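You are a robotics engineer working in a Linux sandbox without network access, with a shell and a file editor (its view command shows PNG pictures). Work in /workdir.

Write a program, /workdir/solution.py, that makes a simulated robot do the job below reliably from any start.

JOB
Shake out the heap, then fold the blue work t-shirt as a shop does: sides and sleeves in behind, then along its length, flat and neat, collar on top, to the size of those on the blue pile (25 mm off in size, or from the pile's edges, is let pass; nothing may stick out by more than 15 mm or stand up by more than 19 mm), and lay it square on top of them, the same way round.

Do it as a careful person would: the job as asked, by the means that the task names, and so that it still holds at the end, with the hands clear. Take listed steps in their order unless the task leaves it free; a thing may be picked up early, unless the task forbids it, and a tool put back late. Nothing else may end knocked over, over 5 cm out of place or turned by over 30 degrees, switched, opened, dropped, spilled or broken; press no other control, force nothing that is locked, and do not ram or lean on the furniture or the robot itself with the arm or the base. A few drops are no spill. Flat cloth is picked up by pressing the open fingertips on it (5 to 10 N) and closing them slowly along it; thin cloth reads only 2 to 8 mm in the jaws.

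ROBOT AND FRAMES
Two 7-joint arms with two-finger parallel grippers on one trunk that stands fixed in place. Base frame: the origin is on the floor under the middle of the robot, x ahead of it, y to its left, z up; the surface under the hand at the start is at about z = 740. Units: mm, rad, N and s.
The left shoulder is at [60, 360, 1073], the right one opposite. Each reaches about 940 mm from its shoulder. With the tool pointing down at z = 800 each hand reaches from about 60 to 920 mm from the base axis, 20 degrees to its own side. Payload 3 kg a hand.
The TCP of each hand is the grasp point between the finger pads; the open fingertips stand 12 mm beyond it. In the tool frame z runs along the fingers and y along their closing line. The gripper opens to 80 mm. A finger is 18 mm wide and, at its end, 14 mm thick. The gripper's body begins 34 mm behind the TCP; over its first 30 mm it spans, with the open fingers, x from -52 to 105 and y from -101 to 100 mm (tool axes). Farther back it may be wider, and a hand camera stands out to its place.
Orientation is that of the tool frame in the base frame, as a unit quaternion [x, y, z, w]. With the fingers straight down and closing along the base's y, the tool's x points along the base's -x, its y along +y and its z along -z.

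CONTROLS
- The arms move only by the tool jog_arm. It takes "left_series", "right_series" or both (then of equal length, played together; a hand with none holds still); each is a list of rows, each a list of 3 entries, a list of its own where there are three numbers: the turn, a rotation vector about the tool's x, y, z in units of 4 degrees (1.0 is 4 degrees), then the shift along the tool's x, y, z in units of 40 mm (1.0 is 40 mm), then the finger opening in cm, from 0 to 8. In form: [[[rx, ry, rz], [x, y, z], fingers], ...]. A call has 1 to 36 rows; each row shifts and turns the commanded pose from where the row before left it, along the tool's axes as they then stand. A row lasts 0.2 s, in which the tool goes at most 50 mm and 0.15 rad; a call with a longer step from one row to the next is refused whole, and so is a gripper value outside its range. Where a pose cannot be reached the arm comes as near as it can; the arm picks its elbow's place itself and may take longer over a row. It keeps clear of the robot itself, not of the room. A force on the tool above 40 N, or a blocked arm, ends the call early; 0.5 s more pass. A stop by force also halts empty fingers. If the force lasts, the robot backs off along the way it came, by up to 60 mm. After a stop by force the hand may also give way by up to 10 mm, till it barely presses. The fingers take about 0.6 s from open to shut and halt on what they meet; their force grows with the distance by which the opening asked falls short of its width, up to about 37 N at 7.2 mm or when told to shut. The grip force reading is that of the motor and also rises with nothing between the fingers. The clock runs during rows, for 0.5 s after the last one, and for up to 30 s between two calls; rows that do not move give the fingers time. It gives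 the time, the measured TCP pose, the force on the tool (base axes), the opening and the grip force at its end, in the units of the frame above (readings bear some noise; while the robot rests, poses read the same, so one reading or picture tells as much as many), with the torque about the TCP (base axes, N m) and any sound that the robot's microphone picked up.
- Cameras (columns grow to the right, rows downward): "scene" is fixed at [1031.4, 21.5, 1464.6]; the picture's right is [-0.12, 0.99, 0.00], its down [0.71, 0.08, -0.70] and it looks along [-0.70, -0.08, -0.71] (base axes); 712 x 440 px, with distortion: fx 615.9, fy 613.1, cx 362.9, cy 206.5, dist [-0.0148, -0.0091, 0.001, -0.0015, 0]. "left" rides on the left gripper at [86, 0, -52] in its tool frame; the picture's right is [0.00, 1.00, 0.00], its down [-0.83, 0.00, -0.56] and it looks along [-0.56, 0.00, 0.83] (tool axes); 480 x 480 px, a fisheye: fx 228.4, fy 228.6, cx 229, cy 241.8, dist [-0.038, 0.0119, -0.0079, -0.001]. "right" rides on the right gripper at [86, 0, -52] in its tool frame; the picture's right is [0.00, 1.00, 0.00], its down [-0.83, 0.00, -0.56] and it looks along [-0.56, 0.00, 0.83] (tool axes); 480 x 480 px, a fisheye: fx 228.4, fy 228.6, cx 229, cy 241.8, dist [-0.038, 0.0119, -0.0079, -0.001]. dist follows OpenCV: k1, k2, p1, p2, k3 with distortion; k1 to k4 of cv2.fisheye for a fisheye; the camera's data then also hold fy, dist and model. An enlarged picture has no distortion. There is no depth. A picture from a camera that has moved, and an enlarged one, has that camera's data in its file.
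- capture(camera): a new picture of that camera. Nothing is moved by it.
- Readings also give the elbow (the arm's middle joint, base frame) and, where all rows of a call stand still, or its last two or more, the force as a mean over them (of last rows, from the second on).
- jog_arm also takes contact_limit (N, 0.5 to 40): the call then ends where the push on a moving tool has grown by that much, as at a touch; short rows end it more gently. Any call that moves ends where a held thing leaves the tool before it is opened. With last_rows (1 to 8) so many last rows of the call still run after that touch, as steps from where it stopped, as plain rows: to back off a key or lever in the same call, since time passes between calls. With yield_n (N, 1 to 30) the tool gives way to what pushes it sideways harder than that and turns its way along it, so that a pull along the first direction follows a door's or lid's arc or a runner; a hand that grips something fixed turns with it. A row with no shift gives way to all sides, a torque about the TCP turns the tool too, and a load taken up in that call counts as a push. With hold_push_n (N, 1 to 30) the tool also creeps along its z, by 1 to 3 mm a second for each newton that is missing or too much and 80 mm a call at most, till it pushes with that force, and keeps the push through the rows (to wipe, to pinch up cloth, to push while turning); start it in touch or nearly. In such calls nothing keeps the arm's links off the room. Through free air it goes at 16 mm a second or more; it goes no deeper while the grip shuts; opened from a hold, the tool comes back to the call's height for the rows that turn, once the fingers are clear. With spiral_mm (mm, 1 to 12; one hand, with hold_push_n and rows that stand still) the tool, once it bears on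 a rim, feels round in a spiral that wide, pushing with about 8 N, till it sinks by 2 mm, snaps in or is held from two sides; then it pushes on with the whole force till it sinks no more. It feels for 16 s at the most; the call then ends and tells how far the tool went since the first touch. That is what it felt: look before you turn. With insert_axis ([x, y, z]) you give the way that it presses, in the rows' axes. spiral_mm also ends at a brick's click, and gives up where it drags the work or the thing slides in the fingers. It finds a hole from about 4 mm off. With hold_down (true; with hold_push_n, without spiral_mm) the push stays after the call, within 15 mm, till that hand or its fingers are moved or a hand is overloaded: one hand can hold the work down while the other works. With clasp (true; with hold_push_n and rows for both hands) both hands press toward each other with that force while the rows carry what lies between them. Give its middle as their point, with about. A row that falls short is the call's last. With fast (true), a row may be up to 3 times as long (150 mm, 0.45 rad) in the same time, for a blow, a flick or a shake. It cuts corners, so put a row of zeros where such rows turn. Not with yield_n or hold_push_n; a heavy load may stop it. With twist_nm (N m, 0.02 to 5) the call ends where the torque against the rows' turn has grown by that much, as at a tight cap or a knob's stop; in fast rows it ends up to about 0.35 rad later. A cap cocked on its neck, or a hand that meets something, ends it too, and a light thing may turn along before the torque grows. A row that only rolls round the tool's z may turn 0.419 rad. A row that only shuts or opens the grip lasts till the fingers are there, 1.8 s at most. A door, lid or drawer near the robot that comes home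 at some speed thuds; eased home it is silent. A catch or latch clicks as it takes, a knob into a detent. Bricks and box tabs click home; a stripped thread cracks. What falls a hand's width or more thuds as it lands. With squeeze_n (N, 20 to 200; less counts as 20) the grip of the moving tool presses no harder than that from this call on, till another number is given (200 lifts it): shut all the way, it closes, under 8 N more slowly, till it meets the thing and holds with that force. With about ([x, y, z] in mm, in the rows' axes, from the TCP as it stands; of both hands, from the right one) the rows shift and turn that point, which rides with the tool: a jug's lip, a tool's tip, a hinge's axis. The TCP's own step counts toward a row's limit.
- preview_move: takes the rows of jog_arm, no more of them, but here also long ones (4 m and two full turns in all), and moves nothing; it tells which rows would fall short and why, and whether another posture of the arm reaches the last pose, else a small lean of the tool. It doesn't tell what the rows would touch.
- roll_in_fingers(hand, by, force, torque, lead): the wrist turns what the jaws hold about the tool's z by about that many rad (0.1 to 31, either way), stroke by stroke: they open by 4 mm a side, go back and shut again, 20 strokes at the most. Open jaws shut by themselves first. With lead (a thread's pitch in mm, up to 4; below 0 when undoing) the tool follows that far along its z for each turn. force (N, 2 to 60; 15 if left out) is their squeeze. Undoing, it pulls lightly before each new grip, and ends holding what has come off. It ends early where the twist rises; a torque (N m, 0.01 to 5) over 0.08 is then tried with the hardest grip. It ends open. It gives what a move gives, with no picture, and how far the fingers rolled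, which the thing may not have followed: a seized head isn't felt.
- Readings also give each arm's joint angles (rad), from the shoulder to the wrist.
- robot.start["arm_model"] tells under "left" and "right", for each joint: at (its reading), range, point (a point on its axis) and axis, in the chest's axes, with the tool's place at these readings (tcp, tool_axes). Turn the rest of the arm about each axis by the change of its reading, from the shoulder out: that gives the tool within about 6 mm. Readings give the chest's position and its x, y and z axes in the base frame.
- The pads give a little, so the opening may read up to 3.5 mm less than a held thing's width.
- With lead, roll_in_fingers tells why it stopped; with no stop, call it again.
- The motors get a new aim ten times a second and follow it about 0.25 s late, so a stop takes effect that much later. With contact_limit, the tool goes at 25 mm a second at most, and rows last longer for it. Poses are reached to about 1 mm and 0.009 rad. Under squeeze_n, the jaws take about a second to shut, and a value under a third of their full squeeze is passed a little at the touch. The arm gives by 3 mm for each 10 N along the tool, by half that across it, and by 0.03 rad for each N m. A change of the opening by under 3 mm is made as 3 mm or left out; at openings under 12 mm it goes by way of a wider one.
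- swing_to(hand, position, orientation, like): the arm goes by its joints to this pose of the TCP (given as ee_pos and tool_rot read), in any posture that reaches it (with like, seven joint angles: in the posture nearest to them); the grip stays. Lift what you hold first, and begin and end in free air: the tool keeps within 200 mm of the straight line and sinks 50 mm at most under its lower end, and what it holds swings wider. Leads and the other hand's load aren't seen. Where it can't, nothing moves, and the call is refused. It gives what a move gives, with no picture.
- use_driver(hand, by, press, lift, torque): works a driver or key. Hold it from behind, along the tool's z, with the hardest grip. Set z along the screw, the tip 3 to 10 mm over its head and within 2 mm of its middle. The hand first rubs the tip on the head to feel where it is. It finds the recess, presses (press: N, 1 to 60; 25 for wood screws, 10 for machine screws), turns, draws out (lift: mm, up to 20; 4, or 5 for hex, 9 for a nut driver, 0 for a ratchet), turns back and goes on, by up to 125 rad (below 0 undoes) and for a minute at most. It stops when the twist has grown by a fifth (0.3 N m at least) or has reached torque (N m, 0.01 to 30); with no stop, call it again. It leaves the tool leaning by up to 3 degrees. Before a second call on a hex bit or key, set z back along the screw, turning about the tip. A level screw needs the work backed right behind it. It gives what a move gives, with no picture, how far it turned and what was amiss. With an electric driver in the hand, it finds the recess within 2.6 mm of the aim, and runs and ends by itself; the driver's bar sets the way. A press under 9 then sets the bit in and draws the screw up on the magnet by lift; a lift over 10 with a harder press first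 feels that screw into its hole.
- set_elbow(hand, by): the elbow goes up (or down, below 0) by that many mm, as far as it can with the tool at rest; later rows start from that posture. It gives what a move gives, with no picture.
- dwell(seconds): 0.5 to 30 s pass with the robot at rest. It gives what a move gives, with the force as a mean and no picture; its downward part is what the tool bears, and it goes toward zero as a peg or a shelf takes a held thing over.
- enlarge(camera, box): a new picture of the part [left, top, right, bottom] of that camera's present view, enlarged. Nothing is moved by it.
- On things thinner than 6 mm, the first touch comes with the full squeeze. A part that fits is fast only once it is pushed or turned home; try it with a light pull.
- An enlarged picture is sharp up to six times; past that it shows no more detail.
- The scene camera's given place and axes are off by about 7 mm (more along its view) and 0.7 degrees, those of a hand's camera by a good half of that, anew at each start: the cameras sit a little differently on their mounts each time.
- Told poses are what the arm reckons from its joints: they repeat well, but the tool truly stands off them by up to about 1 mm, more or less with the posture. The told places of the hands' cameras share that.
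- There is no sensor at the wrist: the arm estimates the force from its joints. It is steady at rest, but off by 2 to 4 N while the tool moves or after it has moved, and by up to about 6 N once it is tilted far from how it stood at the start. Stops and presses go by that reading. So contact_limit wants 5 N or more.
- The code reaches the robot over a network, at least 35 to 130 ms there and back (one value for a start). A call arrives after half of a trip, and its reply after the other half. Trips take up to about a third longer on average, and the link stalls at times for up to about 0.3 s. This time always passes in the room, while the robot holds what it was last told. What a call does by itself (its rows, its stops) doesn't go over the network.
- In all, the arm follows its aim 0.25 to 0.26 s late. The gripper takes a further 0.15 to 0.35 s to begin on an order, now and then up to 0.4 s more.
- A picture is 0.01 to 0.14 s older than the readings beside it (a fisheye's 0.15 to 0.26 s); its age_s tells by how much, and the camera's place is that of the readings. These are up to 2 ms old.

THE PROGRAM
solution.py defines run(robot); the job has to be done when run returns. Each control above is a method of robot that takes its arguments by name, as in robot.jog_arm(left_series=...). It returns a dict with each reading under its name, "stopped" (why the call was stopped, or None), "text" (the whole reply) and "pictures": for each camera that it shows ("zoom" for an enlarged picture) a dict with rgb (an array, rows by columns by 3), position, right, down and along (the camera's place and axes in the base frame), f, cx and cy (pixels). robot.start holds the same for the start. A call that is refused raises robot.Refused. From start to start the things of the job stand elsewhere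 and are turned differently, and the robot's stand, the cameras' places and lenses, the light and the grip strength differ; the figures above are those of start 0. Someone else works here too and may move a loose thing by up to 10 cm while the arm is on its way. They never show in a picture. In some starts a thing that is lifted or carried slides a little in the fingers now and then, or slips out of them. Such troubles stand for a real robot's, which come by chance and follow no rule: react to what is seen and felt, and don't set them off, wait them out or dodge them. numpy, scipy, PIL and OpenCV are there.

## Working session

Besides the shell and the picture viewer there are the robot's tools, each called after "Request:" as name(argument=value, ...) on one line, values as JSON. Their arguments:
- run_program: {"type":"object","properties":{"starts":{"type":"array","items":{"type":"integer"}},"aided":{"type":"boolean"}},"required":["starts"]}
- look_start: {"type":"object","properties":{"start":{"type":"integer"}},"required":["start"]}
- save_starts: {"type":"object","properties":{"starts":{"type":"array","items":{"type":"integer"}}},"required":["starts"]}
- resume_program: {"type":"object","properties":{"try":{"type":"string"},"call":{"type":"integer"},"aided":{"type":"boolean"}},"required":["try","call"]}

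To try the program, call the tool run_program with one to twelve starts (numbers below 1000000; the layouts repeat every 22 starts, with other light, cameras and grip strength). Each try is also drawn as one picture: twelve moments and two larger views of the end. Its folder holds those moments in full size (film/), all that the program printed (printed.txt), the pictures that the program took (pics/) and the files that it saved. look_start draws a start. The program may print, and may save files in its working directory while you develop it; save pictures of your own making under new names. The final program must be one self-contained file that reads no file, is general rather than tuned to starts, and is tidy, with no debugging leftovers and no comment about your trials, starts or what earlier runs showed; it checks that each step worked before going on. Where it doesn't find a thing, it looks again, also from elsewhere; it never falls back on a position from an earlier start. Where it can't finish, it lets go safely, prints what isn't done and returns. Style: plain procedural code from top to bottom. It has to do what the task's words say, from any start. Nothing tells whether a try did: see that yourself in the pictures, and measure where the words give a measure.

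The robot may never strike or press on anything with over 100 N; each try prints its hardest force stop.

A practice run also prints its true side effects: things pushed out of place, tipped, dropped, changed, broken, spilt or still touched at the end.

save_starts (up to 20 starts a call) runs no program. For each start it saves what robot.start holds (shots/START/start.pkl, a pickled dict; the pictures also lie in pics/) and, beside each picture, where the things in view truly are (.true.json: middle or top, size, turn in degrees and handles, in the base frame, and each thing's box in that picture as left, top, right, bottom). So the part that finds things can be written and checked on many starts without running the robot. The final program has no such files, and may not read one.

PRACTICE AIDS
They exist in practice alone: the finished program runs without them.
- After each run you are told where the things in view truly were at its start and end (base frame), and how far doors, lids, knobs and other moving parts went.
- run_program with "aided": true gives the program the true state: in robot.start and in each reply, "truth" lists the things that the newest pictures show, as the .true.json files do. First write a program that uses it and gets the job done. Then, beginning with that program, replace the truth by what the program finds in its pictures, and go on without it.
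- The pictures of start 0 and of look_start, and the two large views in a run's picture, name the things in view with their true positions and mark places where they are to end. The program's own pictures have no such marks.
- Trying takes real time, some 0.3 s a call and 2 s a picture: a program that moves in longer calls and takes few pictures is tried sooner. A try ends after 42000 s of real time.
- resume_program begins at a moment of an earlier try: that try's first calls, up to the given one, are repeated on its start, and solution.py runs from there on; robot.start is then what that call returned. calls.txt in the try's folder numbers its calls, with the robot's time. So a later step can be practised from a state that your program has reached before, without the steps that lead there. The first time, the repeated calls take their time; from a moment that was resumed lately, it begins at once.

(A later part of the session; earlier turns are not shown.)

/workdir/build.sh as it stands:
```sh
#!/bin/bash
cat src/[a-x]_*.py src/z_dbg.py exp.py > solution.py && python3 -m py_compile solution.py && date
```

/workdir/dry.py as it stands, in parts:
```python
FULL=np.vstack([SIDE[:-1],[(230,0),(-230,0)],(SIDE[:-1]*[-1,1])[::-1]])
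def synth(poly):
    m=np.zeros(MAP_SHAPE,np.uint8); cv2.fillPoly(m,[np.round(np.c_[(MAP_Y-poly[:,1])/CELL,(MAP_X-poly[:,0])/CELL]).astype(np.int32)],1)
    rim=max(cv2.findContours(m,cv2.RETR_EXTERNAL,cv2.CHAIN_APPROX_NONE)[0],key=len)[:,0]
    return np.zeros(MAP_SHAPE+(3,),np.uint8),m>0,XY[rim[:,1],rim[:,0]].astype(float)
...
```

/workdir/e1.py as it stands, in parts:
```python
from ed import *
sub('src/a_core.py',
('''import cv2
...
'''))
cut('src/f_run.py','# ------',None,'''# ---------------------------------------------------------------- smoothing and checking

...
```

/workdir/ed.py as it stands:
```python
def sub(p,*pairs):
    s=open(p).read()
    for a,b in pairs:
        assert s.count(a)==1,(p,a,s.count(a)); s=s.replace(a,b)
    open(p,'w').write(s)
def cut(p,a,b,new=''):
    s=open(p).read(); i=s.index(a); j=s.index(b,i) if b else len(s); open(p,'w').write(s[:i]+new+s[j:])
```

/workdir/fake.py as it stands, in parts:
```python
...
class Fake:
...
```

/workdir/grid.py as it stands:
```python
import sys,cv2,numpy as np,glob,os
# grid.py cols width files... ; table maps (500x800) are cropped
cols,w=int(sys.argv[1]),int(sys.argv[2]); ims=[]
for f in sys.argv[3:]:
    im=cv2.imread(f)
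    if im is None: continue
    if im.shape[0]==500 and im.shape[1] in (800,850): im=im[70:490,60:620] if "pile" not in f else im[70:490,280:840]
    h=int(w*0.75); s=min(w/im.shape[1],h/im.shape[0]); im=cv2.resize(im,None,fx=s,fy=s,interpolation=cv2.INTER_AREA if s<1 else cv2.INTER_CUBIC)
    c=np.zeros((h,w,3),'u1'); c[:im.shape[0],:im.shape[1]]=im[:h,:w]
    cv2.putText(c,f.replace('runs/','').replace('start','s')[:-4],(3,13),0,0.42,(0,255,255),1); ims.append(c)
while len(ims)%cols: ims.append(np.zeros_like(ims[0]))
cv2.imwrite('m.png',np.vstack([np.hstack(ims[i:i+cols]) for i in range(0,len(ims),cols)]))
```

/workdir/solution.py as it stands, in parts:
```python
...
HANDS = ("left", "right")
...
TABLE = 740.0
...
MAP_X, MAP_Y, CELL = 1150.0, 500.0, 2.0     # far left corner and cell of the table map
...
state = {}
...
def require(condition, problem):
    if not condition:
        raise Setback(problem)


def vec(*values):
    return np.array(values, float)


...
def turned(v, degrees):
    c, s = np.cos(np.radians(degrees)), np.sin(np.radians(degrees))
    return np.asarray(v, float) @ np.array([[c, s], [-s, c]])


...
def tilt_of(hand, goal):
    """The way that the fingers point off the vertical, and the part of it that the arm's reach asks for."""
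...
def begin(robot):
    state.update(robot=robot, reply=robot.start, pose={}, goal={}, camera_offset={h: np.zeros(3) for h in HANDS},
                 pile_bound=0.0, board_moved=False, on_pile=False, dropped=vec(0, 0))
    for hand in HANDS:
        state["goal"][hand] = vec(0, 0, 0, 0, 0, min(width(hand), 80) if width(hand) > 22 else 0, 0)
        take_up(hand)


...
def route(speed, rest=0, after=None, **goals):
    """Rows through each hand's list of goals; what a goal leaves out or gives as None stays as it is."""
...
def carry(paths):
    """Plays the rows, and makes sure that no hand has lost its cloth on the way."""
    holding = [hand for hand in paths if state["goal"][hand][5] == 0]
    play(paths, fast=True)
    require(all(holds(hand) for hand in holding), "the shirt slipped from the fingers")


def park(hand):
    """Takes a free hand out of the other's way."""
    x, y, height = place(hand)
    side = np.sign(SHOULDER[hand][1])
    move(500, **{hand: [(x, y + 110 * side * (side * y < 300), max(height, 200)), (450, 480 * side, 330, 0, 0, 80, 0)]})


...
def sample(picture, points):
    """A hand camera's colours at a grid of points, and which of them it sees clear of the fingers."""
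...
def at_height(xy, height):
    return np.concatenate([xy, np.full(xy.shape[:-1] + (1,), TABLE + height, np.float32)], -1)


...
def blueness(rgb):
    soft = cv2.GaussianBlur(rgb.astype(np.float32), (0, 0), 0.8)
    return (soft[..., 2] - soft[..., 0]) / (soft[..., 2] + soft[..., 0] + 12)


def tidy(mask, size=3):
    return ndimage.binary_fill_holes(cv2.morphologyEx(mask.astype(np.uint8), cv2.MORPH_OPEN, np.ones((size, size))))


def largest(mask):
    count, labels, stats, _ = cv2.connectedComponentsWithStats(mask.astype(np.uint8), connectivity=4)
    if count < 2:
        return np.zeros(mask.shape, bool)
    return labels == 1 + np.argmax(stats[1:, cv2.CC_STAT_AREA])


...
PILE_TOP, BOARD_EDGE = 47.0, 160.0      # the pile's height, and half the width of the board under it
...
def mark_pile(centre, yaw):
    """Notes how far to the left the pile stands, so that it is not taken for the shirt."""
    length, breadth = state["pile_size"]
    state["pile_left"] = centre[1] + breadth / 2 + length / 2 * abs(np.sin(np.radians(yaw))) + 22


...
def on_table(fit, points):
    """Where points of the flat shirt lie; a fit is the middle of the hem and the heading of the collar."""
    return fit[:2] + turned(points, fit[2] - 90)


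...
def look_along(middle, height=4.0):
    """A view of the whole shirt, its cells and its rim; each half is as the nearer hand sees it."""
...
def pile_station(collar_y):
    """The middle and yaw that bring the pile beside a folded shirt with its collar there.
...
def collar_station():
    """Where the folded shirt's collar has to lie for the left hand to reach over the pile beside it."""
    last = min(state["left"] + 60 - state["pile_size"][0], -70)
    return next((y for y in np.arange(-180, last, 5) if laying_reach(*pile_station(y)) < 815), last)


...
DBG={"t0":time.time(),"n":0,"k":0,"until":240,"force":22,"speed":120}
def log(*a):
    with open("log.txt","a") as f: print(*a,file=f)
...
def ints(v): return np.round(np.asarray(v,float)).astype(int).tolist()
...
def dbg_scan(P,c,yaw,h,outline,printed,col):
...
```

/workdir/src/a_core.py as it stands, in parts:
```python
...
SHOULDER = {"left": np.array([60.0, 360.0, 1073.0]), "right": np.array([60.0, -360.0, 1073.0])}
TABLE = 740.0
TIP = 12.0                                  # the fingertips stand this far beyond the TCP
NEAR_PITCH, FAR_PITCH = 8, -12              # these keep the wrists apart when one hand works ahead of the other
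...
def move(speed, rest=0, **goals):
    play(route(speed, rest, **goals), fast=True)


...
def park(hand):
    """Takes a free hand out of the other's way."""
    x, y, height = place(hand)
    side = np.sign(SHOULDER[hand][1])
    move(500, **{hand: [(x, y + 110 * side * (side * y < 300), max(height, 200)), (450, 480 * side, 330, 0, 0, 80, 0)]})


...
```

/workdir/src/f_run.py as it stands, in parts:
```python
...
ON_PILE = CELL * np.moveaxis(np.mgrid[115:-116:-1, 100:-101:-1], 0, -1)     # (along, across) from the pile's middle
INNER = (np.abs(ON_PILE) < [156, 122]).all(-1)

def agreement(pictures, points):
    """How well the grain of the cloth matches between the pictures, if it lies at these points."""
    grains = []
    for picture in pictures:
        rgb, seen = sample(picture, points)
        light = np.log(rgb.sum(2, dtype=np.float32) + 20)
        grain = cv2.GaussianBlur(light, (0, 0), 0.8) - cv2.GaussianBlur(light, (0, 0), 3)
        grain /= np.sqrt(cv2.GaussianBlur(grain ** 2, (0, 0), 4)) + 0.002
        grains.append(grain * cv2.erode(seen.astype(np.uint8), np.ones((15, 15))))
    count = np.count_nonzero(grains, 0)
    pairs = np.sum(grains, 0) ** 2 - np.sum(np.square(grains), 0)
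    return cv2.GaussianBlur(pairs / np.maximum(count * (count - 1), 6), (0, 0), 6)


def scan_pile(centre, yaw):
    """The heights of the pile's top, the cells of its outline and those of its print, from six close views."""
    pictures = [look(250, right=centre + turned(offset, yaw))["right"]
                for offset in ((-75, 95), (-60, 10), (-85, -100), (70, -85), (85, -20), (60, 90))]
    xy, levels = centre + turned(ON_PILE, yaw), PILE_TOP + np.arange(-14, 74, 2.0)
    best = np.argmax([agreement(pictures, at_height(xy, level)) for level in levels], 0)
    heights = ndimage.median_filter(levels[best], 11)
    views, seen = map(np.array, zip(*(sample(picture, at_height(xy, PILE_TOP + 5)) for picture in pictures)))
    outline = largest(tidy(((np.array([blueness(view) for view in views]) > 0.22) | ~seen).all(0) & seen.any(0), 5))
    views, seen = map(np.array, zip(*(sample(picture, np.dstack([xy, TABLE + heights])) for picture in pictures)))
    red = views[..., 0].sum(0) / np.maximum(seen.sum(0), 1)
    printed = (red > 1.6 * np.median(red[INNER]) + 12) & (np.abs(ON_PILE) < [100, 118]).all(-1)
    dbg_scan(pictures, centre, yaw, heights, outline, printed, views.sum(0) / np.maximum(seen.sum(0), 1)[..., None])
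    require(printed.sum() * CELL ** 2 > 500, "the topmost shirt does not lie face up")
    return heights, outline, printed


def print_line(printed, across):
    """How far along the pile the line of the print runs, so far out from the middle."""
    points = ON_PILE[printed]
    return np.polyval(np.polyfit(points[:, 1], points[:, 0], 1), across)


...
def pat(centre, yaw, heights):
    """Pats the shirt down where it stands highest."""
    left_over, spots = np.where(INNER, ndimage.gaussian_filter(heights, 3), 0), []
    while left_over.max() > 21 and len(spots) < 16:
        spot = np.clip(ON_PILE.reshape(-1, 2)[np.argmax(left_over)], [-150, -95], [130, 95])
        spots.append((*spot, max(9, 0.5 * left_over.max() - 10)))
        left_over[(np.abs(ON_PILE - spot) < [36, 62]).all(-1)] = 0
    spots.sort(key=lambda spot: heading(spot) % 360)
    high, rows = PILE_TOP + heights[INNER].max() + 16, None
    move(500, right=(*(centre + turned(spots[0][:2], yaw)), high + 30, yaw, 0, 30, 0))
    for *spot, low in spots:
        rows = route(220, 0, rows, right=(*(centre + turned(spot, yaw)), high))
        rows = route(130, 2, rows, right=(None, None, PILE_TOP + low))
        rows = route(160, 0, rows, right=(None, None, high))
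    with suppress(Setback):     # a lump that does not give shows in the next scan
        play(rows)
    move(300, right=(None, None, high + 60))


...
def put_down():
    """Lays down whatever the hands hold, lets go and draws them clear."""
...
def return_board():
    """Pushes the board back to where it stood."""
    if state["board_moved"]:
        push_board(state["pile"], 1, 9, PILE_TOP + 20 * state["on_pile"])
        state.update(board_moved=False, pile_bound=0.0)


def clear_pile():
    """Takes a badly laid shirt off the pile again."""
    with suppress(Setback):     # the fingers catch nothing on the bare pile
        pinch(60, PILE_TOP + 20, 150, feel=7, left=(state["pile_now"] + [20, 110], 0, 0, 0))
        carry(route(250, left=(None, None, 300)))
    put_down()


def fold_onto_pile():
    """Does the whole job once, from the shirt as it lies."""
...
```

```bash
cd /workdir; python3 - <<'E'
from ed import *
sub('src/f_run.py',('''        carry(route(250, left=(None, None, 300)))
    put_down()
''','''        carry(route(250, left=(None, None, 300)))
    put_down()
    state["on_pile"] = False
'''))
E
./build.sh; cat > t10.py <<'E'
import os,sys; exec(open('solution.py').read()); from fake import Fake
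exec(open('dry.py').read().split('def dry_late')[0]); os.makedirs('/tmp/x',exist_ok=True)
V=pickle.load(open('runs/026_start11/views_pile0.pkl','rb')); os.chdir('/tmp/x'); open('log.txt','w')
dbg_keep=lambda *a:None; dbg_img=lambda *a,**k:None
real_pinch,real_look=pinch,look; cur={}
holds=lambda h:state['goal'][h][5]==0
shirt_in=lambda *a: synth(cur['p'])
def pinch(*a,**k):
    real_pinch(*a,**k)
    if cur['next']: cur['p']=cur['next'].pop(0)
def find_pile(spot,height=47):
    real_look(height+290,right=spot); home=np.linalg.norm(spot-cur['home'])<5
    return spot,(cur['yaw'] if home else pile_station(min(cur['cy'],-60))[1]),vec(350,276)
def look(height=350.,outward=0.,**spots):
    r=real_look(height,outward,**spots)
    if height==250:
        cur['n']=cur.get('n',0)+1; p=dict(V[0][cur['n']%5]); p['position']=p['position']+np.r_[state['pile_now']-V[1],0]; r={'right':p}
    if height==300: cur['p']=cur['packet']
    return r
for near,left,pile,yaw in ((384,174,(617,-716),6),(344,80,(547,-864),0),(242,236,(462,-665),0),(380,274,(622,-616),-8),(244,122,(462,-836),-4)):
    begin(Fake()); state.update(near=near,left=left,pile=vec(*pile),pile_now=vec(*pile),pile_yaw=yaw,pile_size=vec(350,274),breadth=280); mark_pile(state['pile'],yaw)
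    print('==',near,left)
    end=max(near+25,320); y=min(left-45,(left+state["pile_left"]+640)/2); cy=collar_station()
    P=FULL.copy(); P[:,1]*=678/665; P[:,0]=np.minimum(P[:,0],138); cur.update(p=on_table(vec(end-20+138,y+15,-90),P),home=vec(*pile),yaw=yaw,cy=cy)
    P[:,0]=np.maximum(P[:,0],-138); cur['next']=[on_table(vec(end-20+138,y+15,-90),P),on_table(vec(end-20+138,cy+678,-90),P)]
    P[:,1]=np.maximum(P[:,1],678-353); cur['packet']=on_table(vec(end-20+138,cy+678,-90),P)
    def spread_face_down():
        v,m,r=look_along(vec(end+230,y-310)); print({h:(ints(state['goal'][h]),round(np.degrees(tilt_of(h,state['goal'][h])[1]))) for h in HANDS}); return v,r
    fold_onto_pile(); print('t',state['reply']['time']); clear_pile(); return_board(); park('left'); park('right')
E
python3 t10.py; grep -E "^\[(smooth|result|aim|packet|ends)" /tmp/x/log.txt | tail -9
```

```text
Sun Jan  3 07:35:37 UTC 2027
== 384 174
{'left': ([672, 10, 350, 0, -12, 80, 0], 2), 'right': ([707, -351, 350, 0, -12, 80, 0], 0)}
  CLOSE t=16.9 139 [646. 130. 760.] [411. 130. 760.]
  CLOSE t=21.5 127 [ 643.  305. 1082.] [ 413.  305. 1082.]
  CLOSE t=23.6 145 [643.  94. 942.] [413.  94. 942.]
  swing right 0 0
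[aim] t=23.6 wall=0 end=[528.0, -58.0] x=528.0 tip=-136.0 top=-136.0
[packet] t=31.3 wall=0 size=[354.0, 276.0] widths=[276.0, 276.0, 276.0, 276.0, 276.0, 276.0, 276.0, 276.0] mids=[138.0, 138.0, 138.0, 138.0, 138.0, 138.0, 138.0, 138.0] up=-90.0
[ends] t=31.3 wall=0 lengths=[328.0, 328.0] left=[421.0, -84.0] right=[635.0, -84.0]
[packet] t=60.4 wall=1 size=[354.0, 276.0] widths=[276.0, 276.0, 276.0, 276.0, 276.0, 276.0, 276.0, 276.0] mids=[138.0, 138.0, 138.0, 138.0, 138.0, 138.0, 138.0, 138.0] up=-90.0
[ends] t=60.4 wall=1 lengths=[328.0, 328.0] left=[421.0, -84.0] right=[635.0, -84.0]
[smooth] t=89.0 wall=3 base=69.0 top=44.0 median=0.0 shorts=[-5.5, 3.0] shift=[2.2, 2.9] box=[-214.0, -180.0, 192.0, 198.0] true=[]
[smooth] t=102.9 wall=3 base=69.0 top=50.0 median=2.0 shorts=[-5.0, 2.9] shift=[0.7, 0.2] box=[-214.0, -180.0, 192.0, 198.0] true=[]
[smooth] t=120.3 wall=4 base=69.0 top=34.0 median=0.0 shorts=[-0.6, 0.9] shift=[-0.1, 0.3] box=[-214.0, -180.0, 192.0, 198.0] true=[]Traceback (most recent call last):
  File "/workdir/t10.py", line 29, in <module>
    fold_onto_pile(); print('t',state['reply']['time']); clear_pile(); return_board(); park('left'); park('right')
    ~~~~~~~~~~~~~~^^
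  File "<string>", line 1082, in fold_onto_pile
  File "<string>", line 1017, in smooth_out
  File "<string>", line 994, in pat
IndexError: list index out of range
```

```bash
cd /workdir; python3 grid.py 2 700 /tmp/x/scan1.png /tmp/x/scan2.png; python3 -c "
import cv2,numpy as np
cv2.imwrite('m.png',np.hstack([cv2.imread(f'/tmp/x/scan{i}.png') for i in (1,2,3)]))"
```

```text
(no output)
```

View /workdir/m.png

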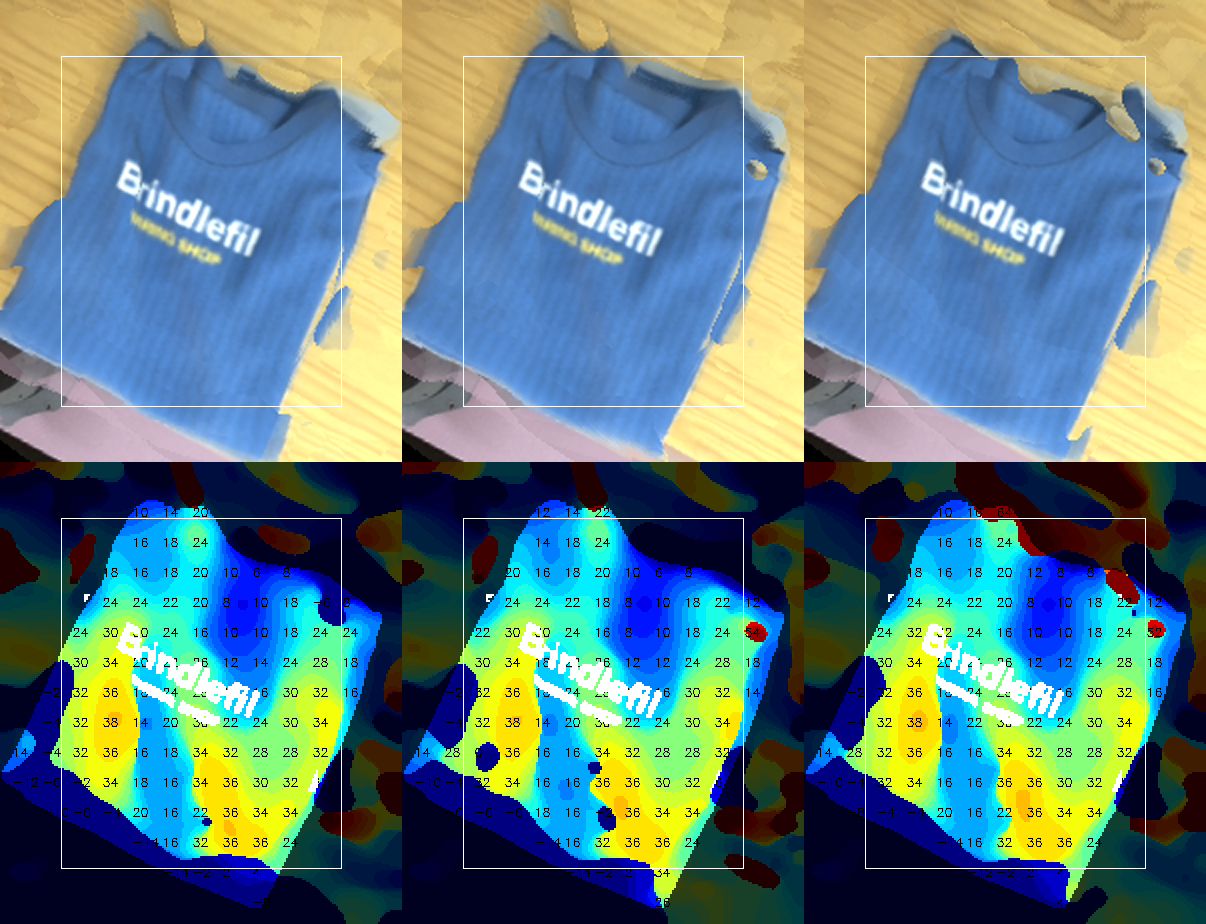

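```bash
cd /workdir; python3 - <<'E'
from ed import *
cut('src/f_run.py','def agreement','def print_line','''def agreement(pictures, points):
    """How well the grain of the cloth matches between the pictures at these points; -1 where one shows no cloth."""
    grains, empty = [], False
    for picture in pictures:
        rgb, seen = sample(picture, points)
        light = np.log(rgb.sum(2, dtype=np.float32) + 20)
        grain = cv2.GaussianBlur(light, (0, 0), 0.8) - cv2.GaussianBlur(light, (0, 0), 3)
        grain *= cv2.erode(rgb.any(2).astype(np.uint8), np.ones((15, 15)))
        grains.append(grain / (np.sqrt(cv2.GaussianBlur(grain ** 2, (0, 0), 4)) + 0.002))
        empty = empty | seen & ~rgb.any(2)
    count = np.count_nonzero(grains, 0)
    pairs = np.sum(grains, 0) ** 2 - np.sum(np.square(grains), 0)
    return np.where(empty, -1, cv2.GaussianBlur(pairs / np.maximum(count * (count - 1), 6), (0, 0), 6))


def scan_pile(centre, yaw):
    """The heights of the pile's top, the cells of its outline and those of its print, from six close views."""
    pictures = []
    for offset in ((-75, 95), (-60, 10), (-85, -100), (70, -85), (85, -20), (60, 90)):
        picture = look(250, right=centre + turned(offset, yaw))["right"]
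        cloth = tidy(ndimage.binary_closing(blueness(picture["rgb"]) > 0.2, iterations=6), 5)
        pictures.append(dict(picture, rgb=picture["rgb"] * cloth[..., None], raw=picture["rgb"]))
    xy, levels = centre + turned(ON_PILE, yaw), PILE_TOP + np.arange(-14, 74, 2.0)
    scores = np.array([agreement(pictures, at_height(xy, level)) for level in levels])
    heights = ndimage.median_filter(levels[np.argmax(scores, 0)], 11)
    outline = largest(scores[np.searchsorted(levels, PILE_TOP + 4)] > -1)
    views, seen = map(np.array, zip(*(sample(picture, np.dstack([xy, TABLE + heights])) for picture in pictures)))
    red = views[..., 0].sum(0) / np.maximum(seen.sum(0), 1)
    printed = (red > 1.6 * np.median(red[INNER]) + 12) & (np.abs(ON_PILE) < [100, 118]).all(-1)
    dbg_scan(pictures, centre, yaw, heights, outline, printed, views.sum(0) / np.maximum(seen.sum(0), 1)[..., None])
    require(printed.sum() * CELL ** 2 > 500, "the topmost shirt does not lie face up")
    return heights, outline, printed


''')
sub('src/f_run.py',('np.where(INNER, ndimage.gaussian_filter(heights, 3), 0), []','np.where(INNER, heights, 0), []'))
E
./build.sh; cat > t11.py <<'E'
import os,sys; exec(open('solution.py').read()); ims=[]; root=os.getcwd(); os.chdir('/tmp/x')
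for f in sys.argv[1:]:
    V=pickle.load(open(root+'/'+f,'rb')); P=[dict(p,rgb=p.get('raw',p['rgb'])) for p in V[0]]; it=iter(P+[dict(P[0],position=P[0]['position']+[9000,0,0])])
    look=lambda *a,**k:{'right':next(it)}; state['reply']={}
    T=[x for x in V[2] or [] if 'folded' in x['name']]; yaw=V[3] if len(V)>3 else T[0]['yaw']+90
    h,o,p=scan_pile(V[1],yaw); print(f,h[INNER].max()-47,[x['top_z']-787 for x in V[2] or [] if 'top_z' in x],ON_PILE[o].min(0),ON_PILE[o].max(0),ON_PILE[p].mean(0).round(),print_line(p,vec(-100,100)).round(),p.sum()*4); ims.append(cv2.imread(f"scan{DBG['s']}.png"))
cv2.imwrite(root+'/m.png',np.hstack(ims))
E
python3 t11.py runs/026_start11/views_pile[02].pkl runs/026_start5/views_pile[02].pkl runs/025_start3/views_pile.pkl
```

```text
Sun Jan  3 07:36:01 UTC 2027
runs/026_start11/views_pile0.pkl 38.0 [43.0] [-182. -150.] [176. 156.] [ 5. 19.] [-7. 12.] 3928
runs/026_start11/views_pile2.pkl 30.0 [31.0] [-180. -150.] [182. 156.] [14. 17.] [ 9. 17.] 4476
runs/026_start5/views_pile0.pkl 68.0 [71.0] [-184. -150.] [156. 136.] [ 6. 12.] [5. 7.] 4008
runs/026_start5/views_pile2.pkl 46.0 [50.0] [-178. -152.] [162. 136.] [8. 9.] [10.  6.] 3984
runs/025_start3/views_pile.pkl 46.0 [49.0] [-186. -152.] [160. 156.] [-19. -14.] [-22. -15.] 4732
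```

View /workdir/m.png

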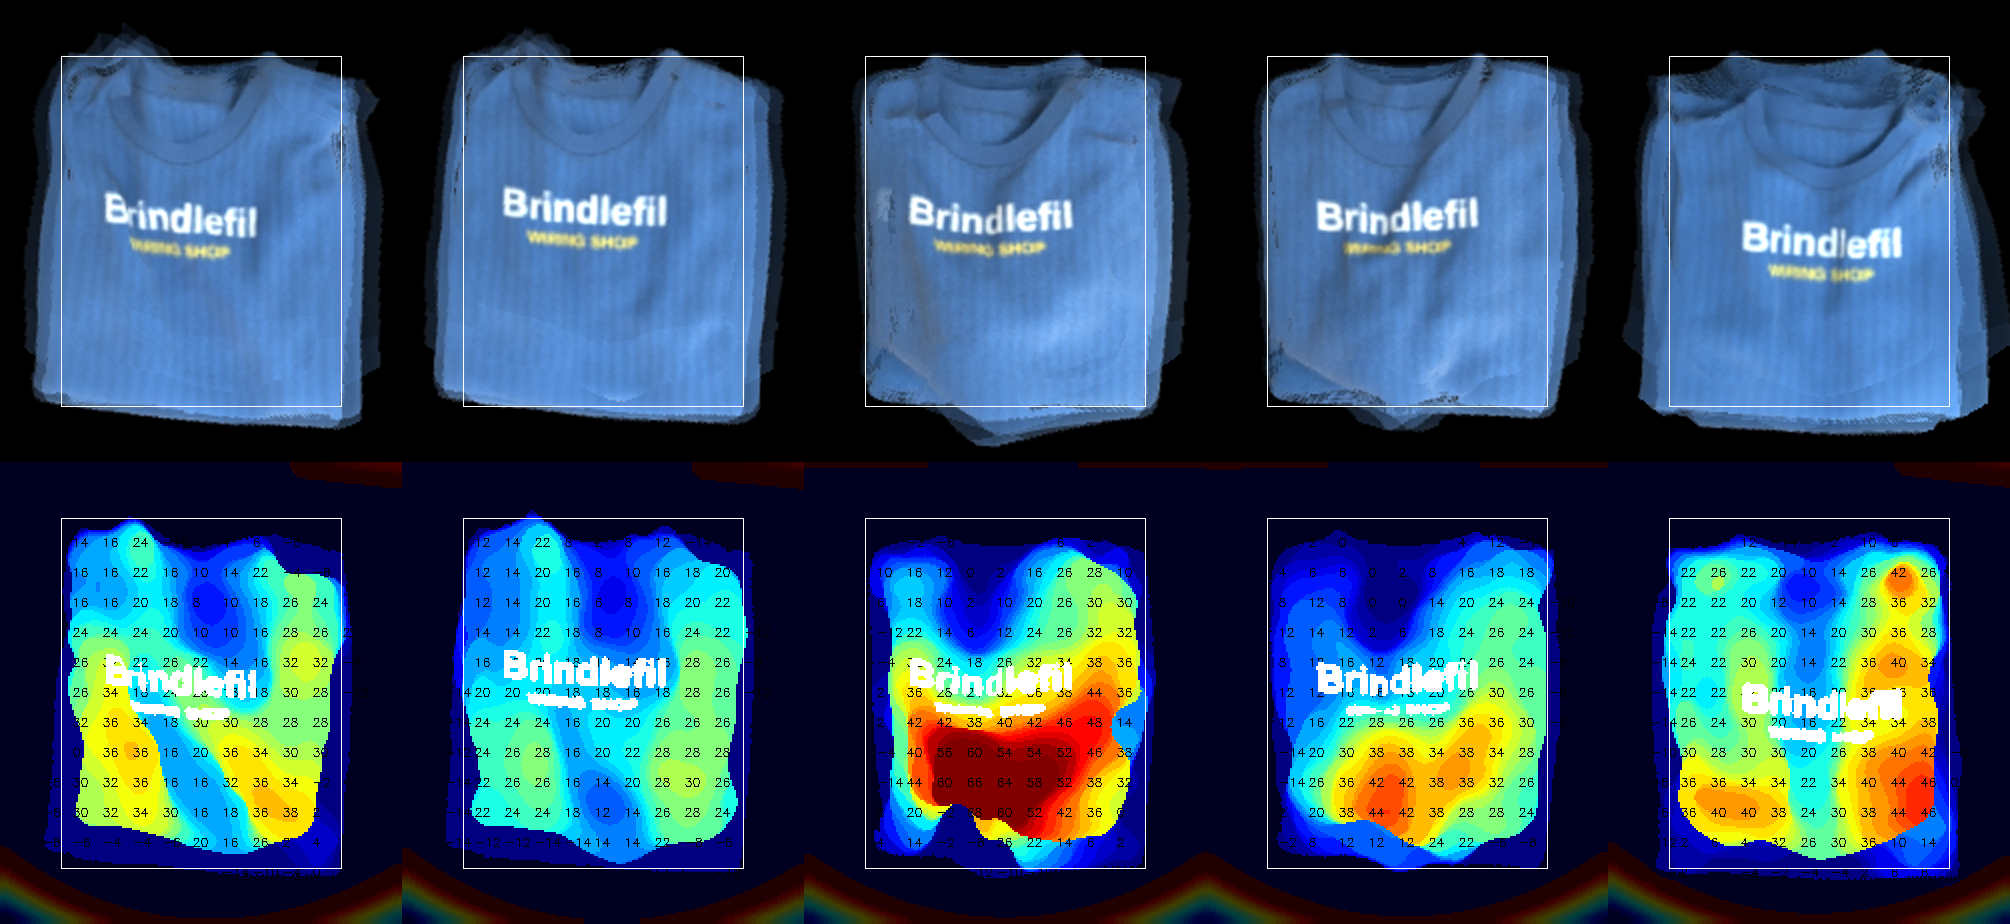

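```bash
cd /workdir; python3 - <<'E'
from ed import *
sub('src/f_run.py',('''        grain *= cv2.erode(rgb.any(2).astype(np.uint8), np.ones((15, 15)))
        grains.append(grain / (np.sqrt(cv2.GaussianBlur(grain ** 2, (0, 0), 4)) + 0.002))
''','''        grain = np.clip(grain, -0.05, 0.05) * cv2.erode(seen.astype(np.uint8), np.ones((15, 15)))
        grains.append(grain / (np.sqrt(cv2.GaussianBlur(grain ** 2, (0, 0), 4)) + 0.002))
'''))
E
./build.sh; python3 t11.py runs/026_start11/views_pile[02].pkl runs/026_start5/views_pile[02].pkl runs/025_start3/views_pile.pkl; python3 t10.py | grep -v swing
```

```text
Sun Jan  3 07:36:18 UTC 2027
runs/026_start11/views_pile0.pkl 38.0 [43.0] [-182. -150.] [176. 156.] [ 5. 19.] [-7. 13.] 3932
runs/026_start11/views_pile2.pkl 30.0 [31.0] [-180. -150.] [182. 156.] [14. 17.] [ 9. 17.] 4480
runs/026_start5/views_pile0.pkl 66.0 [71.0] [-184. -150.] [156. 136.] [ 6. 13.] [5. 8.] 4044
runs/026_start5/views_pile2.pkl 46.0 [50.0] [-178. -152.] [162. 136.] [8. 8.] [10.  5.] 3952
runs/025_start3/views_pile.pkl 48.0 [49.0] [-186. -152.] [160. 156.] [-19. -14.] [-21. -15.] 4660
== 384 174
{'left': ([672, 10, 350, 0, -12, 80, 0], 2), 'right': ([707, -351, 350, 0, -12, 80, 0], 0)}
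  CLOSE t=16.9 139 [646. 130. 760.] [411. 130. 760.]
  CLOSE t=21.5 127 [ 643.  305. 1082.] [ 413.  305. 1082.]
  CLOSE t=23.6 145 [643.  94. 942.] [413.  94. 942.]
t 88.99999999999999
  CLOSE t=91.5 44 [ 541. -306.  822.] [ 609. -309. 1002.]
  CLOSE t=94.4 145 [ 541. -306.  822.] [ 609. -309. 1002.]
  CLOSE t=95.9 34 [ 541. -306. 1052.] [ 609. -309. 1002.]
  CLOSE t=97.2 57 [ 541. -306. 1052.] [ 609. -309. 1002.]
  CLOSE t=98.1 50 [ 541. -306. 1052.] [ 609. -309. 1012.]
  CLOSE t=99.4 20 [ 541. -306. 1052.] [ 450. -480. 1082.]
  CLOSE t=104.1 80 [734.  -1. 862.] [ 450. -480. 1082.]
== 344 80
{'left': ([618, -98, 350, 0, -12, 80, 0], 4), 'right': ([667, -472, 350, 0, -12, 80, 0], 0)}
  CLOSE t=17.3 139 [606.   8. 760.] [371.   8. 760.]
  CLOSE t=30.2 150 [ 603. -117.  946.] [ 560. -480. 1052.]
t 89.19999999999999
  CLOSE t=91.9 64 [ 511. -340.  822.] [ 606. -350. 1002.]
  CLOSE t=96.3 64 [ 511. -340. 1052.] [ 606. -350. 1002.]
  CLOSE t=97.6 79 [ 511. -340. 1052.] [ 606. -350. 1002.]
  CLOSE t=98.5 74 [ 511. -340. 1052.] [ 606. -350. 1012.]
  CLOSE t=99.8 27 [ 511. -340. 1052.] [ 450. -480. 1082.]
  CLOSE t=104.5 42 [694. -85. 862.] [ 450. -480. 1082.]
== 242 236
{'left': ([593, 60, 350, 0, -12, 80, 0], 0), 'right': ([618, -295, 350, 0, -12, 80, 0], 0)}
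  CLOSE t=16.9 139 [556. 186. 760.] [321. 186. 760.]
  CLOSE t=21.3 148 [ 553.  285. 1082.] [ 323.  285. 1082.]
t 87.19999999999999
  CLOSE t=89.7 59 [ 482. -258.  822.] [ 595. -278. 1002.]
  CLOSE t=92.6 140 [ 482. -258.  822.] [ 595. -278. 1002.]
  CLOSE t=94.1 59 [ 482. -258. 1052.] [ 595. -278. 1002.]
  CLOSE t=95.4 77 [ 482. -258. 1052.] [ 595. -278. 1002.]
  CLOSE t=96.3 71 [ 482. -258. 1052.] [ 595. -278. 1012.]
  CLOSE t=97.6 60 [ 482. -258. 1052.] [ 450. -480. 1082.]
  CLOSE t=102.3 92 [592.  16. 862.] [ 450. -480. 1082.]
== 380 274
{'left': ([678, 104, 350, 0, -12, 80, 0], 0), 'right': ([703, -251, 350, 0, -12, 80, 0], 0)}
  CLOSE t=16.5 139 [642. 230. 760.] [407. 230. 760.]
  CLOSE t=21.1 130 [ 639.  360. 1092.] [ 409.  360. 1092.]
  CLOSE t=23.0 143 [639. 160. 942.] [409. 160. 942.]
t 86.79999999999998
  CLOSE t=89.1 41 [ 624. -184.  822.] [ 715. -192. 1002.]
  CLOSE t=92.0 132 [ 624. -184.  822.] [ 715. -192. 1002.]
  CLOSE t=93.5 39 [ 624. -184. 1052.] [ 715. -192. 1002.]
  CLOSE t=94.8 64 [ 624. -184. 1052.] [ 715. -192. 1002.]
  CLOSE t=95.7 57 [ 624. -184. 1052.] [ 715. -192. 1012.]
  CLOSE t=97.4 56 [ 624. -184. 1052.] [ 450. -480. 1082.]
== 244 122
{'left': ([593, -76, 350, 0, -12, 80, 0], 0), 'right': ([618, -431, 350, 0, -12, 80, 0], 0)}
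  CLOSE t=17.1 139 [556.  50. 760.] [321.  50. 760.]
  CLOSE t=21.7 148 [ 553.  272. 1082.] [ 323.  272. 1082.]
  CLOSE t=30.2 150 [553. -75. 946.] [ 560. -480. 1052.]
t 88.6
  CLOSE t=91.1 59 [ 498. -270.  822.] [ 611. -290. 1002.]
  CLOSE t=94.0 141 [ 498. -270.  822.] [ 611. -290. 1002.]
  CLOSE t=95.5 59 [ 498. -270. 1052.] [ 611. -290. 1002.]
  CLOSE t=96.8 78 [ 498. -270. 1052.] [ 611. -290. 1002.]
  CLOSE t=97.7 73 [ 498. -270. 1052.] [ 611. -290. 1012.]
  CLOSE t=99.0 53 [ 498. -270. 1052.] [ 450. -480. 1082.]
  CLOSE t=103.5 91 [594. -50. 862.] [ 450. -480. 1082.]
```

View /workdir/m.png

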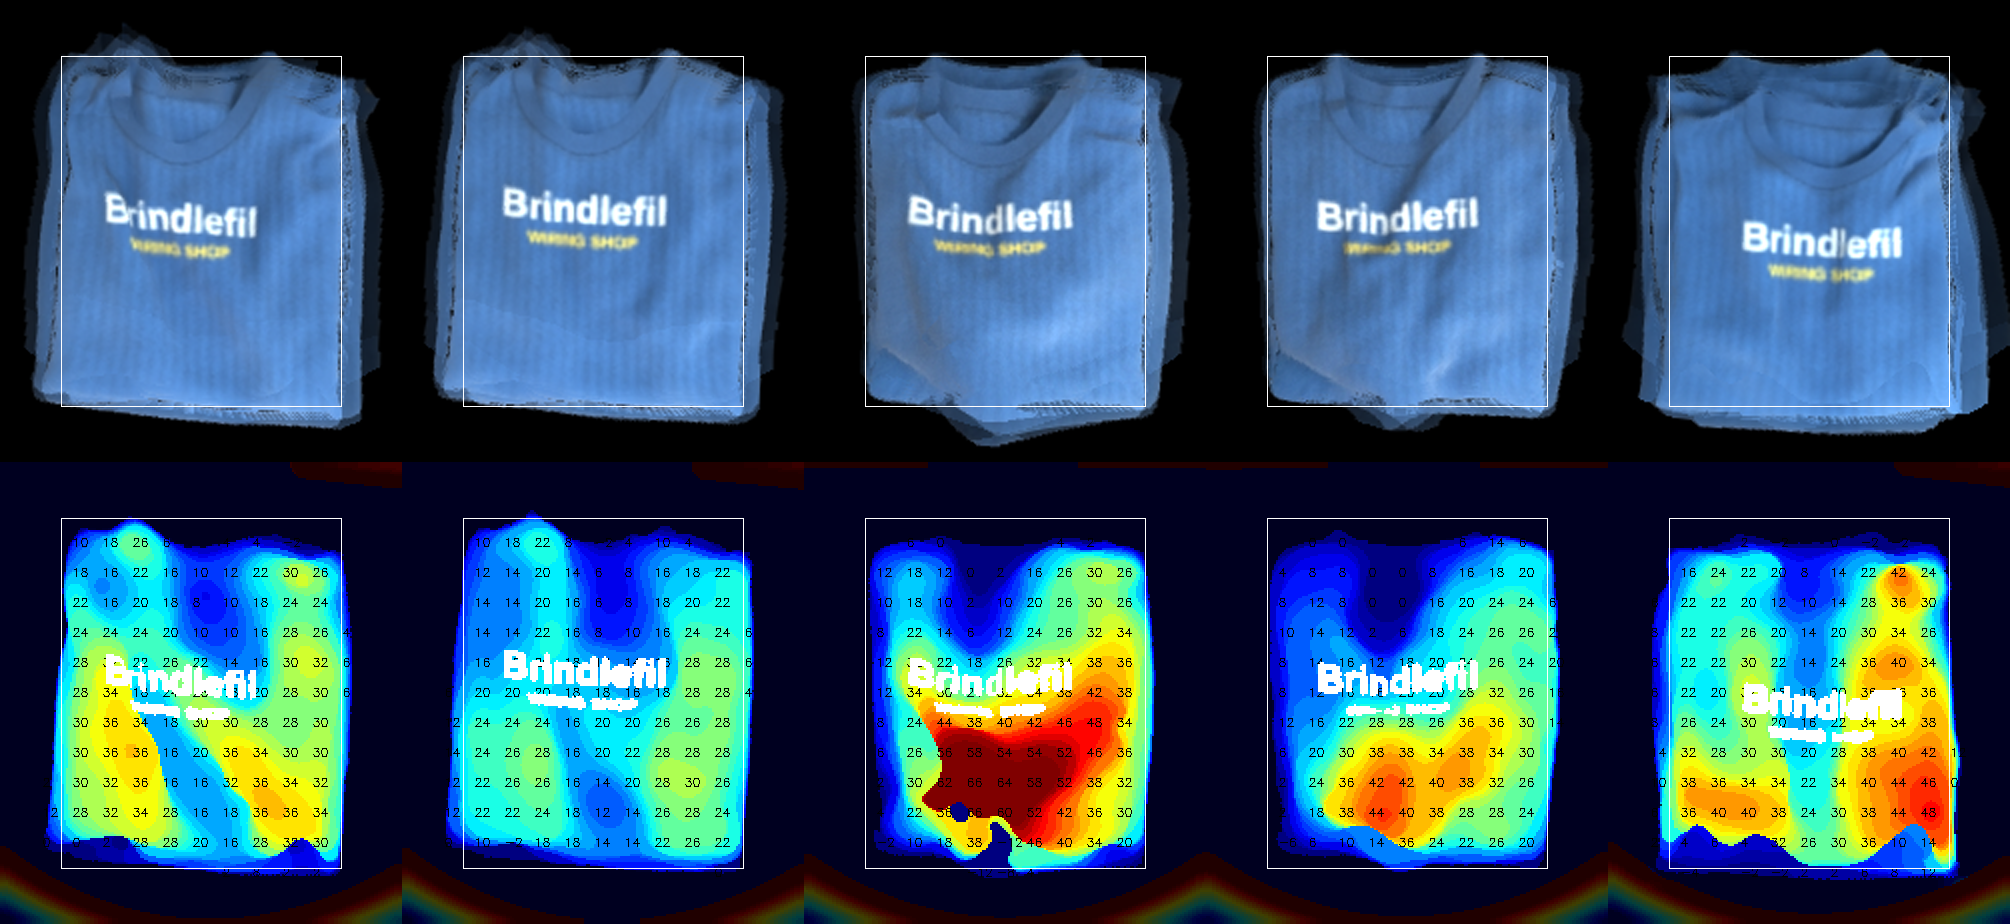

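```bash
cd /workdir; python3 - <<'E'
from ed import *
sub('src/a_core.py',('''    move(500, **{hand: [(x, y + 110 * side * (side * y < 300), max(height, 200)), (450, 480 * side, 330, 0, 0, 80, 0)]})
''','''    aside = y + 110 * side if side * y < 300 else y
    move(500, **{hand: [(x, y, max(height, 140)), (x, aside, max(height, 220)), (*PARKED[hand], 330, 0, 0, 80, 0)]})
'''),('TABLE = 740.0\n','PARKED = {"left": (450, 480), "right": (450, -700)}\nTABLE = 740.0\n'))
sub('t10.py',("; clear_pile();","; put_down(); clear_pile();"))
E
./build.sh; python3 t10.py | grep -v swing | grep -v "t=[12][0-9]\."
```

```text
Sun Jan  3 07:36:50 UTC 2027
== 384 174
{'left': ([672, 10, 350, 0, -12, 80, 0], 2), 'right': ([707, -351, 350, 0, -12, 80, 0], 0)}
t 88.99999999999999
== 344 80
{'left': ([618, -98, 350, 0, -12, 80, 0], 4), 'right': ([667, -472, 350, 0, -12, 80, 0], 0)}
  CLOSE t=30.2 150 [ 603. -117.  946.] [ 560. -480. 1052.]
t 89.19999999999999
== 242 236
{'left': ([593, 60, 350, 0, -12, 80, 0], 0), 'right': ([618, -295, 350, 0, -12, 80, 0], 0)}
t 87.19999999999999
== 380 274
{'left': ([678, 104, 350, 0, -12, 80, 0], 0), 'right': ([703, -251, 350, 0, -12, 80, 0], 0)}
t 86.79999999999998
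== 244 122
{'left': ([593, -76, 350, 0, -12, 80, 0], 0), 'right': ([618, -431, 350, 0, -12, 80, 0], 0)}
  CLOSE t=30.2 150 [553. -75. 946.] [ 560. -480. 1052.]
t 88.6
```

Request:
run_program(starts=[4,0,19,8,15,20], aided=true)

```text
start 4: the program ran to its end; ended at 428 s after 212 calls; force stops 0; side effects: none; picture: runs/027_start4/film.png
truly, at the start (base frame, mm): blue work t-shirt middle [607.0, -131.0, 784.0], its own corners (two of the hem, then the upper outer ends) [[598.0, -37.0, 744.0], [627.0, -142.0, 742.0], [478.0, -53.0, 752.0], [667.0, -62.0, 741.0]], the middle of its top edge [577.0, -243.0, 744.0], 12% lying open
truly, at the end (base frame, mm): blue work t-shirt middle [523.0, -874.0, 800.0], its own corners (two of the hem, then the upper outer ends) [[665.0, -848.0, 794.0], [663.0, -937.0, 796.0], [569.0, -856.0, 792.0], [489.0, -880.0, 798.0]], the middle of its top edge [692.0, -868.0, 789.0], 25% lying open; folded blue t-shirt middle [558.0, -867.0, 777.0], turned -96.0 degrees; folded blue t-shirt middle [574.0, -869.0, 757.0], turned -99.0 degrees; shirt board middle [564.0, -864.0, 744.0], turned -97.0 degrees

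start 0: the program ran to its end; ended at 292 s after 151 calls; force stops 0; side effects: none; picture: runs/027_start0/film.png
truly, at the start (base frame, mm): blue work t-shirt middle [649.0, -9.0, 784.0], its own corners (two of the hem, then the upper outer ends) [[631.0, 84.0, 744.0], [669.0, -18.0, 742.0], [513.0, 58.0, 752.0], [702.0, 65.0, 741.0]], the middle of its top edge [628.0, -123.0, 744.0], 12% lying open
truly, at the end (base frame, mm): blue work t-shirt middle [607.0, -715.0, 803.0], its own corners (two of the hem, then the upper outer ends) [[768.0, -619.0, 797.0], [766.0, -767.0, 800.0], [609.0, -762.0, 793.0], [621.0, -747.0, 812.0]], the middle of its top edge [769.0, -676.0, 792.0], 27% lying open; folded blue t-shirt middle [640.0, -712.0, 777.0], turned -73.0 degrees; folded blue t-shirt middle [651.0, -703.0, 757.0], turned -76.0 degrees; shirt board middle [645.0, -706.0, 744.0], turned -74.0 degrees
Setback: the shirt is bunched up
Not done: the shirt does not lie neatly folded on the pile; the shirt is bunched up

start 19: the program ran to its end; ended at 299 s after 152 calls; force stops 0; side effects: none; picture: runs/027_start19/film.png
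truly, at the start (base frame, mm): blue work t-shirt middle [543.0, -5.0, 784.0], its own corners (two of the hem, then the upper outer ends) [[504.0, 81.0, 744.0], [565.0, -9.0, 742.0], [396.0, 27.0, 752.0], [578.0, 80.0, 741.0]], the middle of its top edge [551.0, -121.0, 744.0], 12% lying open
truly, at the end (base frame, mm): blue work t-shirt middle [428.0, -836.0, 806.0], its own corners (two of the hem, then the upper outer ends) [[577.0, -801.0, 796.0], [548.0, -906.0, 801.0], [470.0, -811.0, 794.0], [411.0, -874.0, 803.0]], the middle of its top edge [586.0, -846.0, 792.0], 24% lying open; folded blue t-shirt middle [471.0, -841.0, 777.0], turned -91.0 degrees; folded blue t-shirt middle [488.0, -839.0, 757.0], turned -93.0 degrees; shirt board middle [478.0, -838.0, 744.0], turned -92.0 degrees
Setback: the shirt is bunched up
Not done: the shirt does not lie neatly folded on the pile; the shirt is bunched up

start 8: the program ran to its end; ended at 445 s after 213 calls; force stops 0; side effects: none; picture: runs/027_start8/film.png
truly, at the start (base frame, mm): blue work t-shirt middle [673.0, 89.0, 784.0], its own corners (two of the hem, then the upper outer ends) [[627.0, 173.0, 744.0], [695.0, 87.0, 742.0], [523.0, 111.0, 752.0], [701.0, 176.0, 741.0]], the middle of its top edge [689.0, -25.0, 744.0], 12% lying open
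truly, at the end (base frame, mm): blue work t-shirt middle [615.0, -626.0, 797.0], its own corners (two of the hem, then the upper outer ends) [[787.0, -590.0, 792.0], [760.0, -704.0, 796.0], [640.0, -637.0, 792.0], [630.0, -660.0, 799.0]], the middle of its top edge [782.0, -647.0, 792.0], 29% lying open; folded blue t-shirt middle [631.0, -620.0, 777.0], turned -96.0 degrees; folded blue t-shirt middle [647.0, -622.0, 757.0], turned -99.0 degrees; shirt board middle [638.0, -617.0, 744.0], turned -98.0 degrees

start 15: the program ran to its end; ended at 261 s after 115 calls; force stops 0; side effects: none; picture: runs/027_start15/film.png
truly, at the start (base frame, mm): blue work t-shirt middle [579.0, -17.0, 784.0], its own corners (two of the hem, then the upper outer ends) [[566.0, 77.0, 744.0], [599.0, -27.0, 742.0], [447.0, 57.0, 752.0], [636.0, 54.0, 741.0]], the middle of its top edge [552.0, -130.0, 744.0], 12% lying open
truly, at the end (base frame, mm): blue work t-shirt middle [389.0, -177.0, 756.0], its own corners (two of the hem, then the upper outer ends) [[607.0, -150.0, 745.0], [391.0, 87.0, 752.0], [538.0, -76.0, 746.0], [350.0, -453.0, 765.0]], the middle of its top edge [424.0, -295.0, 749.0], 37% lying open; folded blue t-shirt middle [520.0, -843.0, 777.0], turned -90.0 degrees; folded blue t-shirt middle [538.0, -839.0, 757.0], turned -92.0 degrees; shirt board middle [527.0, -839.0, 744.0], turned -91.0 degrees
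Setback: stopped in row 18 (right hand): the held thing left the tool; the commanded pose is now the measured one
Setback: the shirt is not in view
Setback: the shirt is not in view
Setback: the shirt is not in view
Setback: no shoulder came to lie flat
Not done: the shirt does not lie neatly folded on the pile; no shoulder came to lie flat

start 20: the program ran to its end; ended at 320 s after 173 calls; force stops 0; side effects: none; picture: runs/027_start20/film.png
truly, at the start (base frame, mm): blue work t-shirt middle [561.0, 98.0, 784.0], its own corners (two of the hem, then the upper outer ends) [[527.0, 187.0, 744.0], [583.0, 93.0, 742.0], [416.0, 140.0, 752.0], [601.0, 181.0, 741.0]], the middle of its top edge [561.0, -17.0, 744.0], 12% lying open
truly, at the end (base frame, mm): blue work t-shirt middle [509.0, -697.0, 800.0], its own corners (two of the hem, then the upper outer ends) [[656.0, -624.0, 795.0], [654.0, -747.0, 800.0], [533.0, -687.0, 795.0], [513.0, -727.0, 806.0]], the middle of its top edge [666.0, -653.0, 796.0], 27% lying open; folded blue t-shirt middle [519.0, -686.0, 777.0], turned -81.0 degrees; folded blue t-shirt middle [533.0, -670.0, 757.0], turned -84.0 degrees; shirt board middle [525.0, -681.0, 744.0], turned -82.0 degrees
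Setback: the shirt is bunched up
Not done: the shirt does not lie neatly folded on the pile; the shirt is bunched up
```

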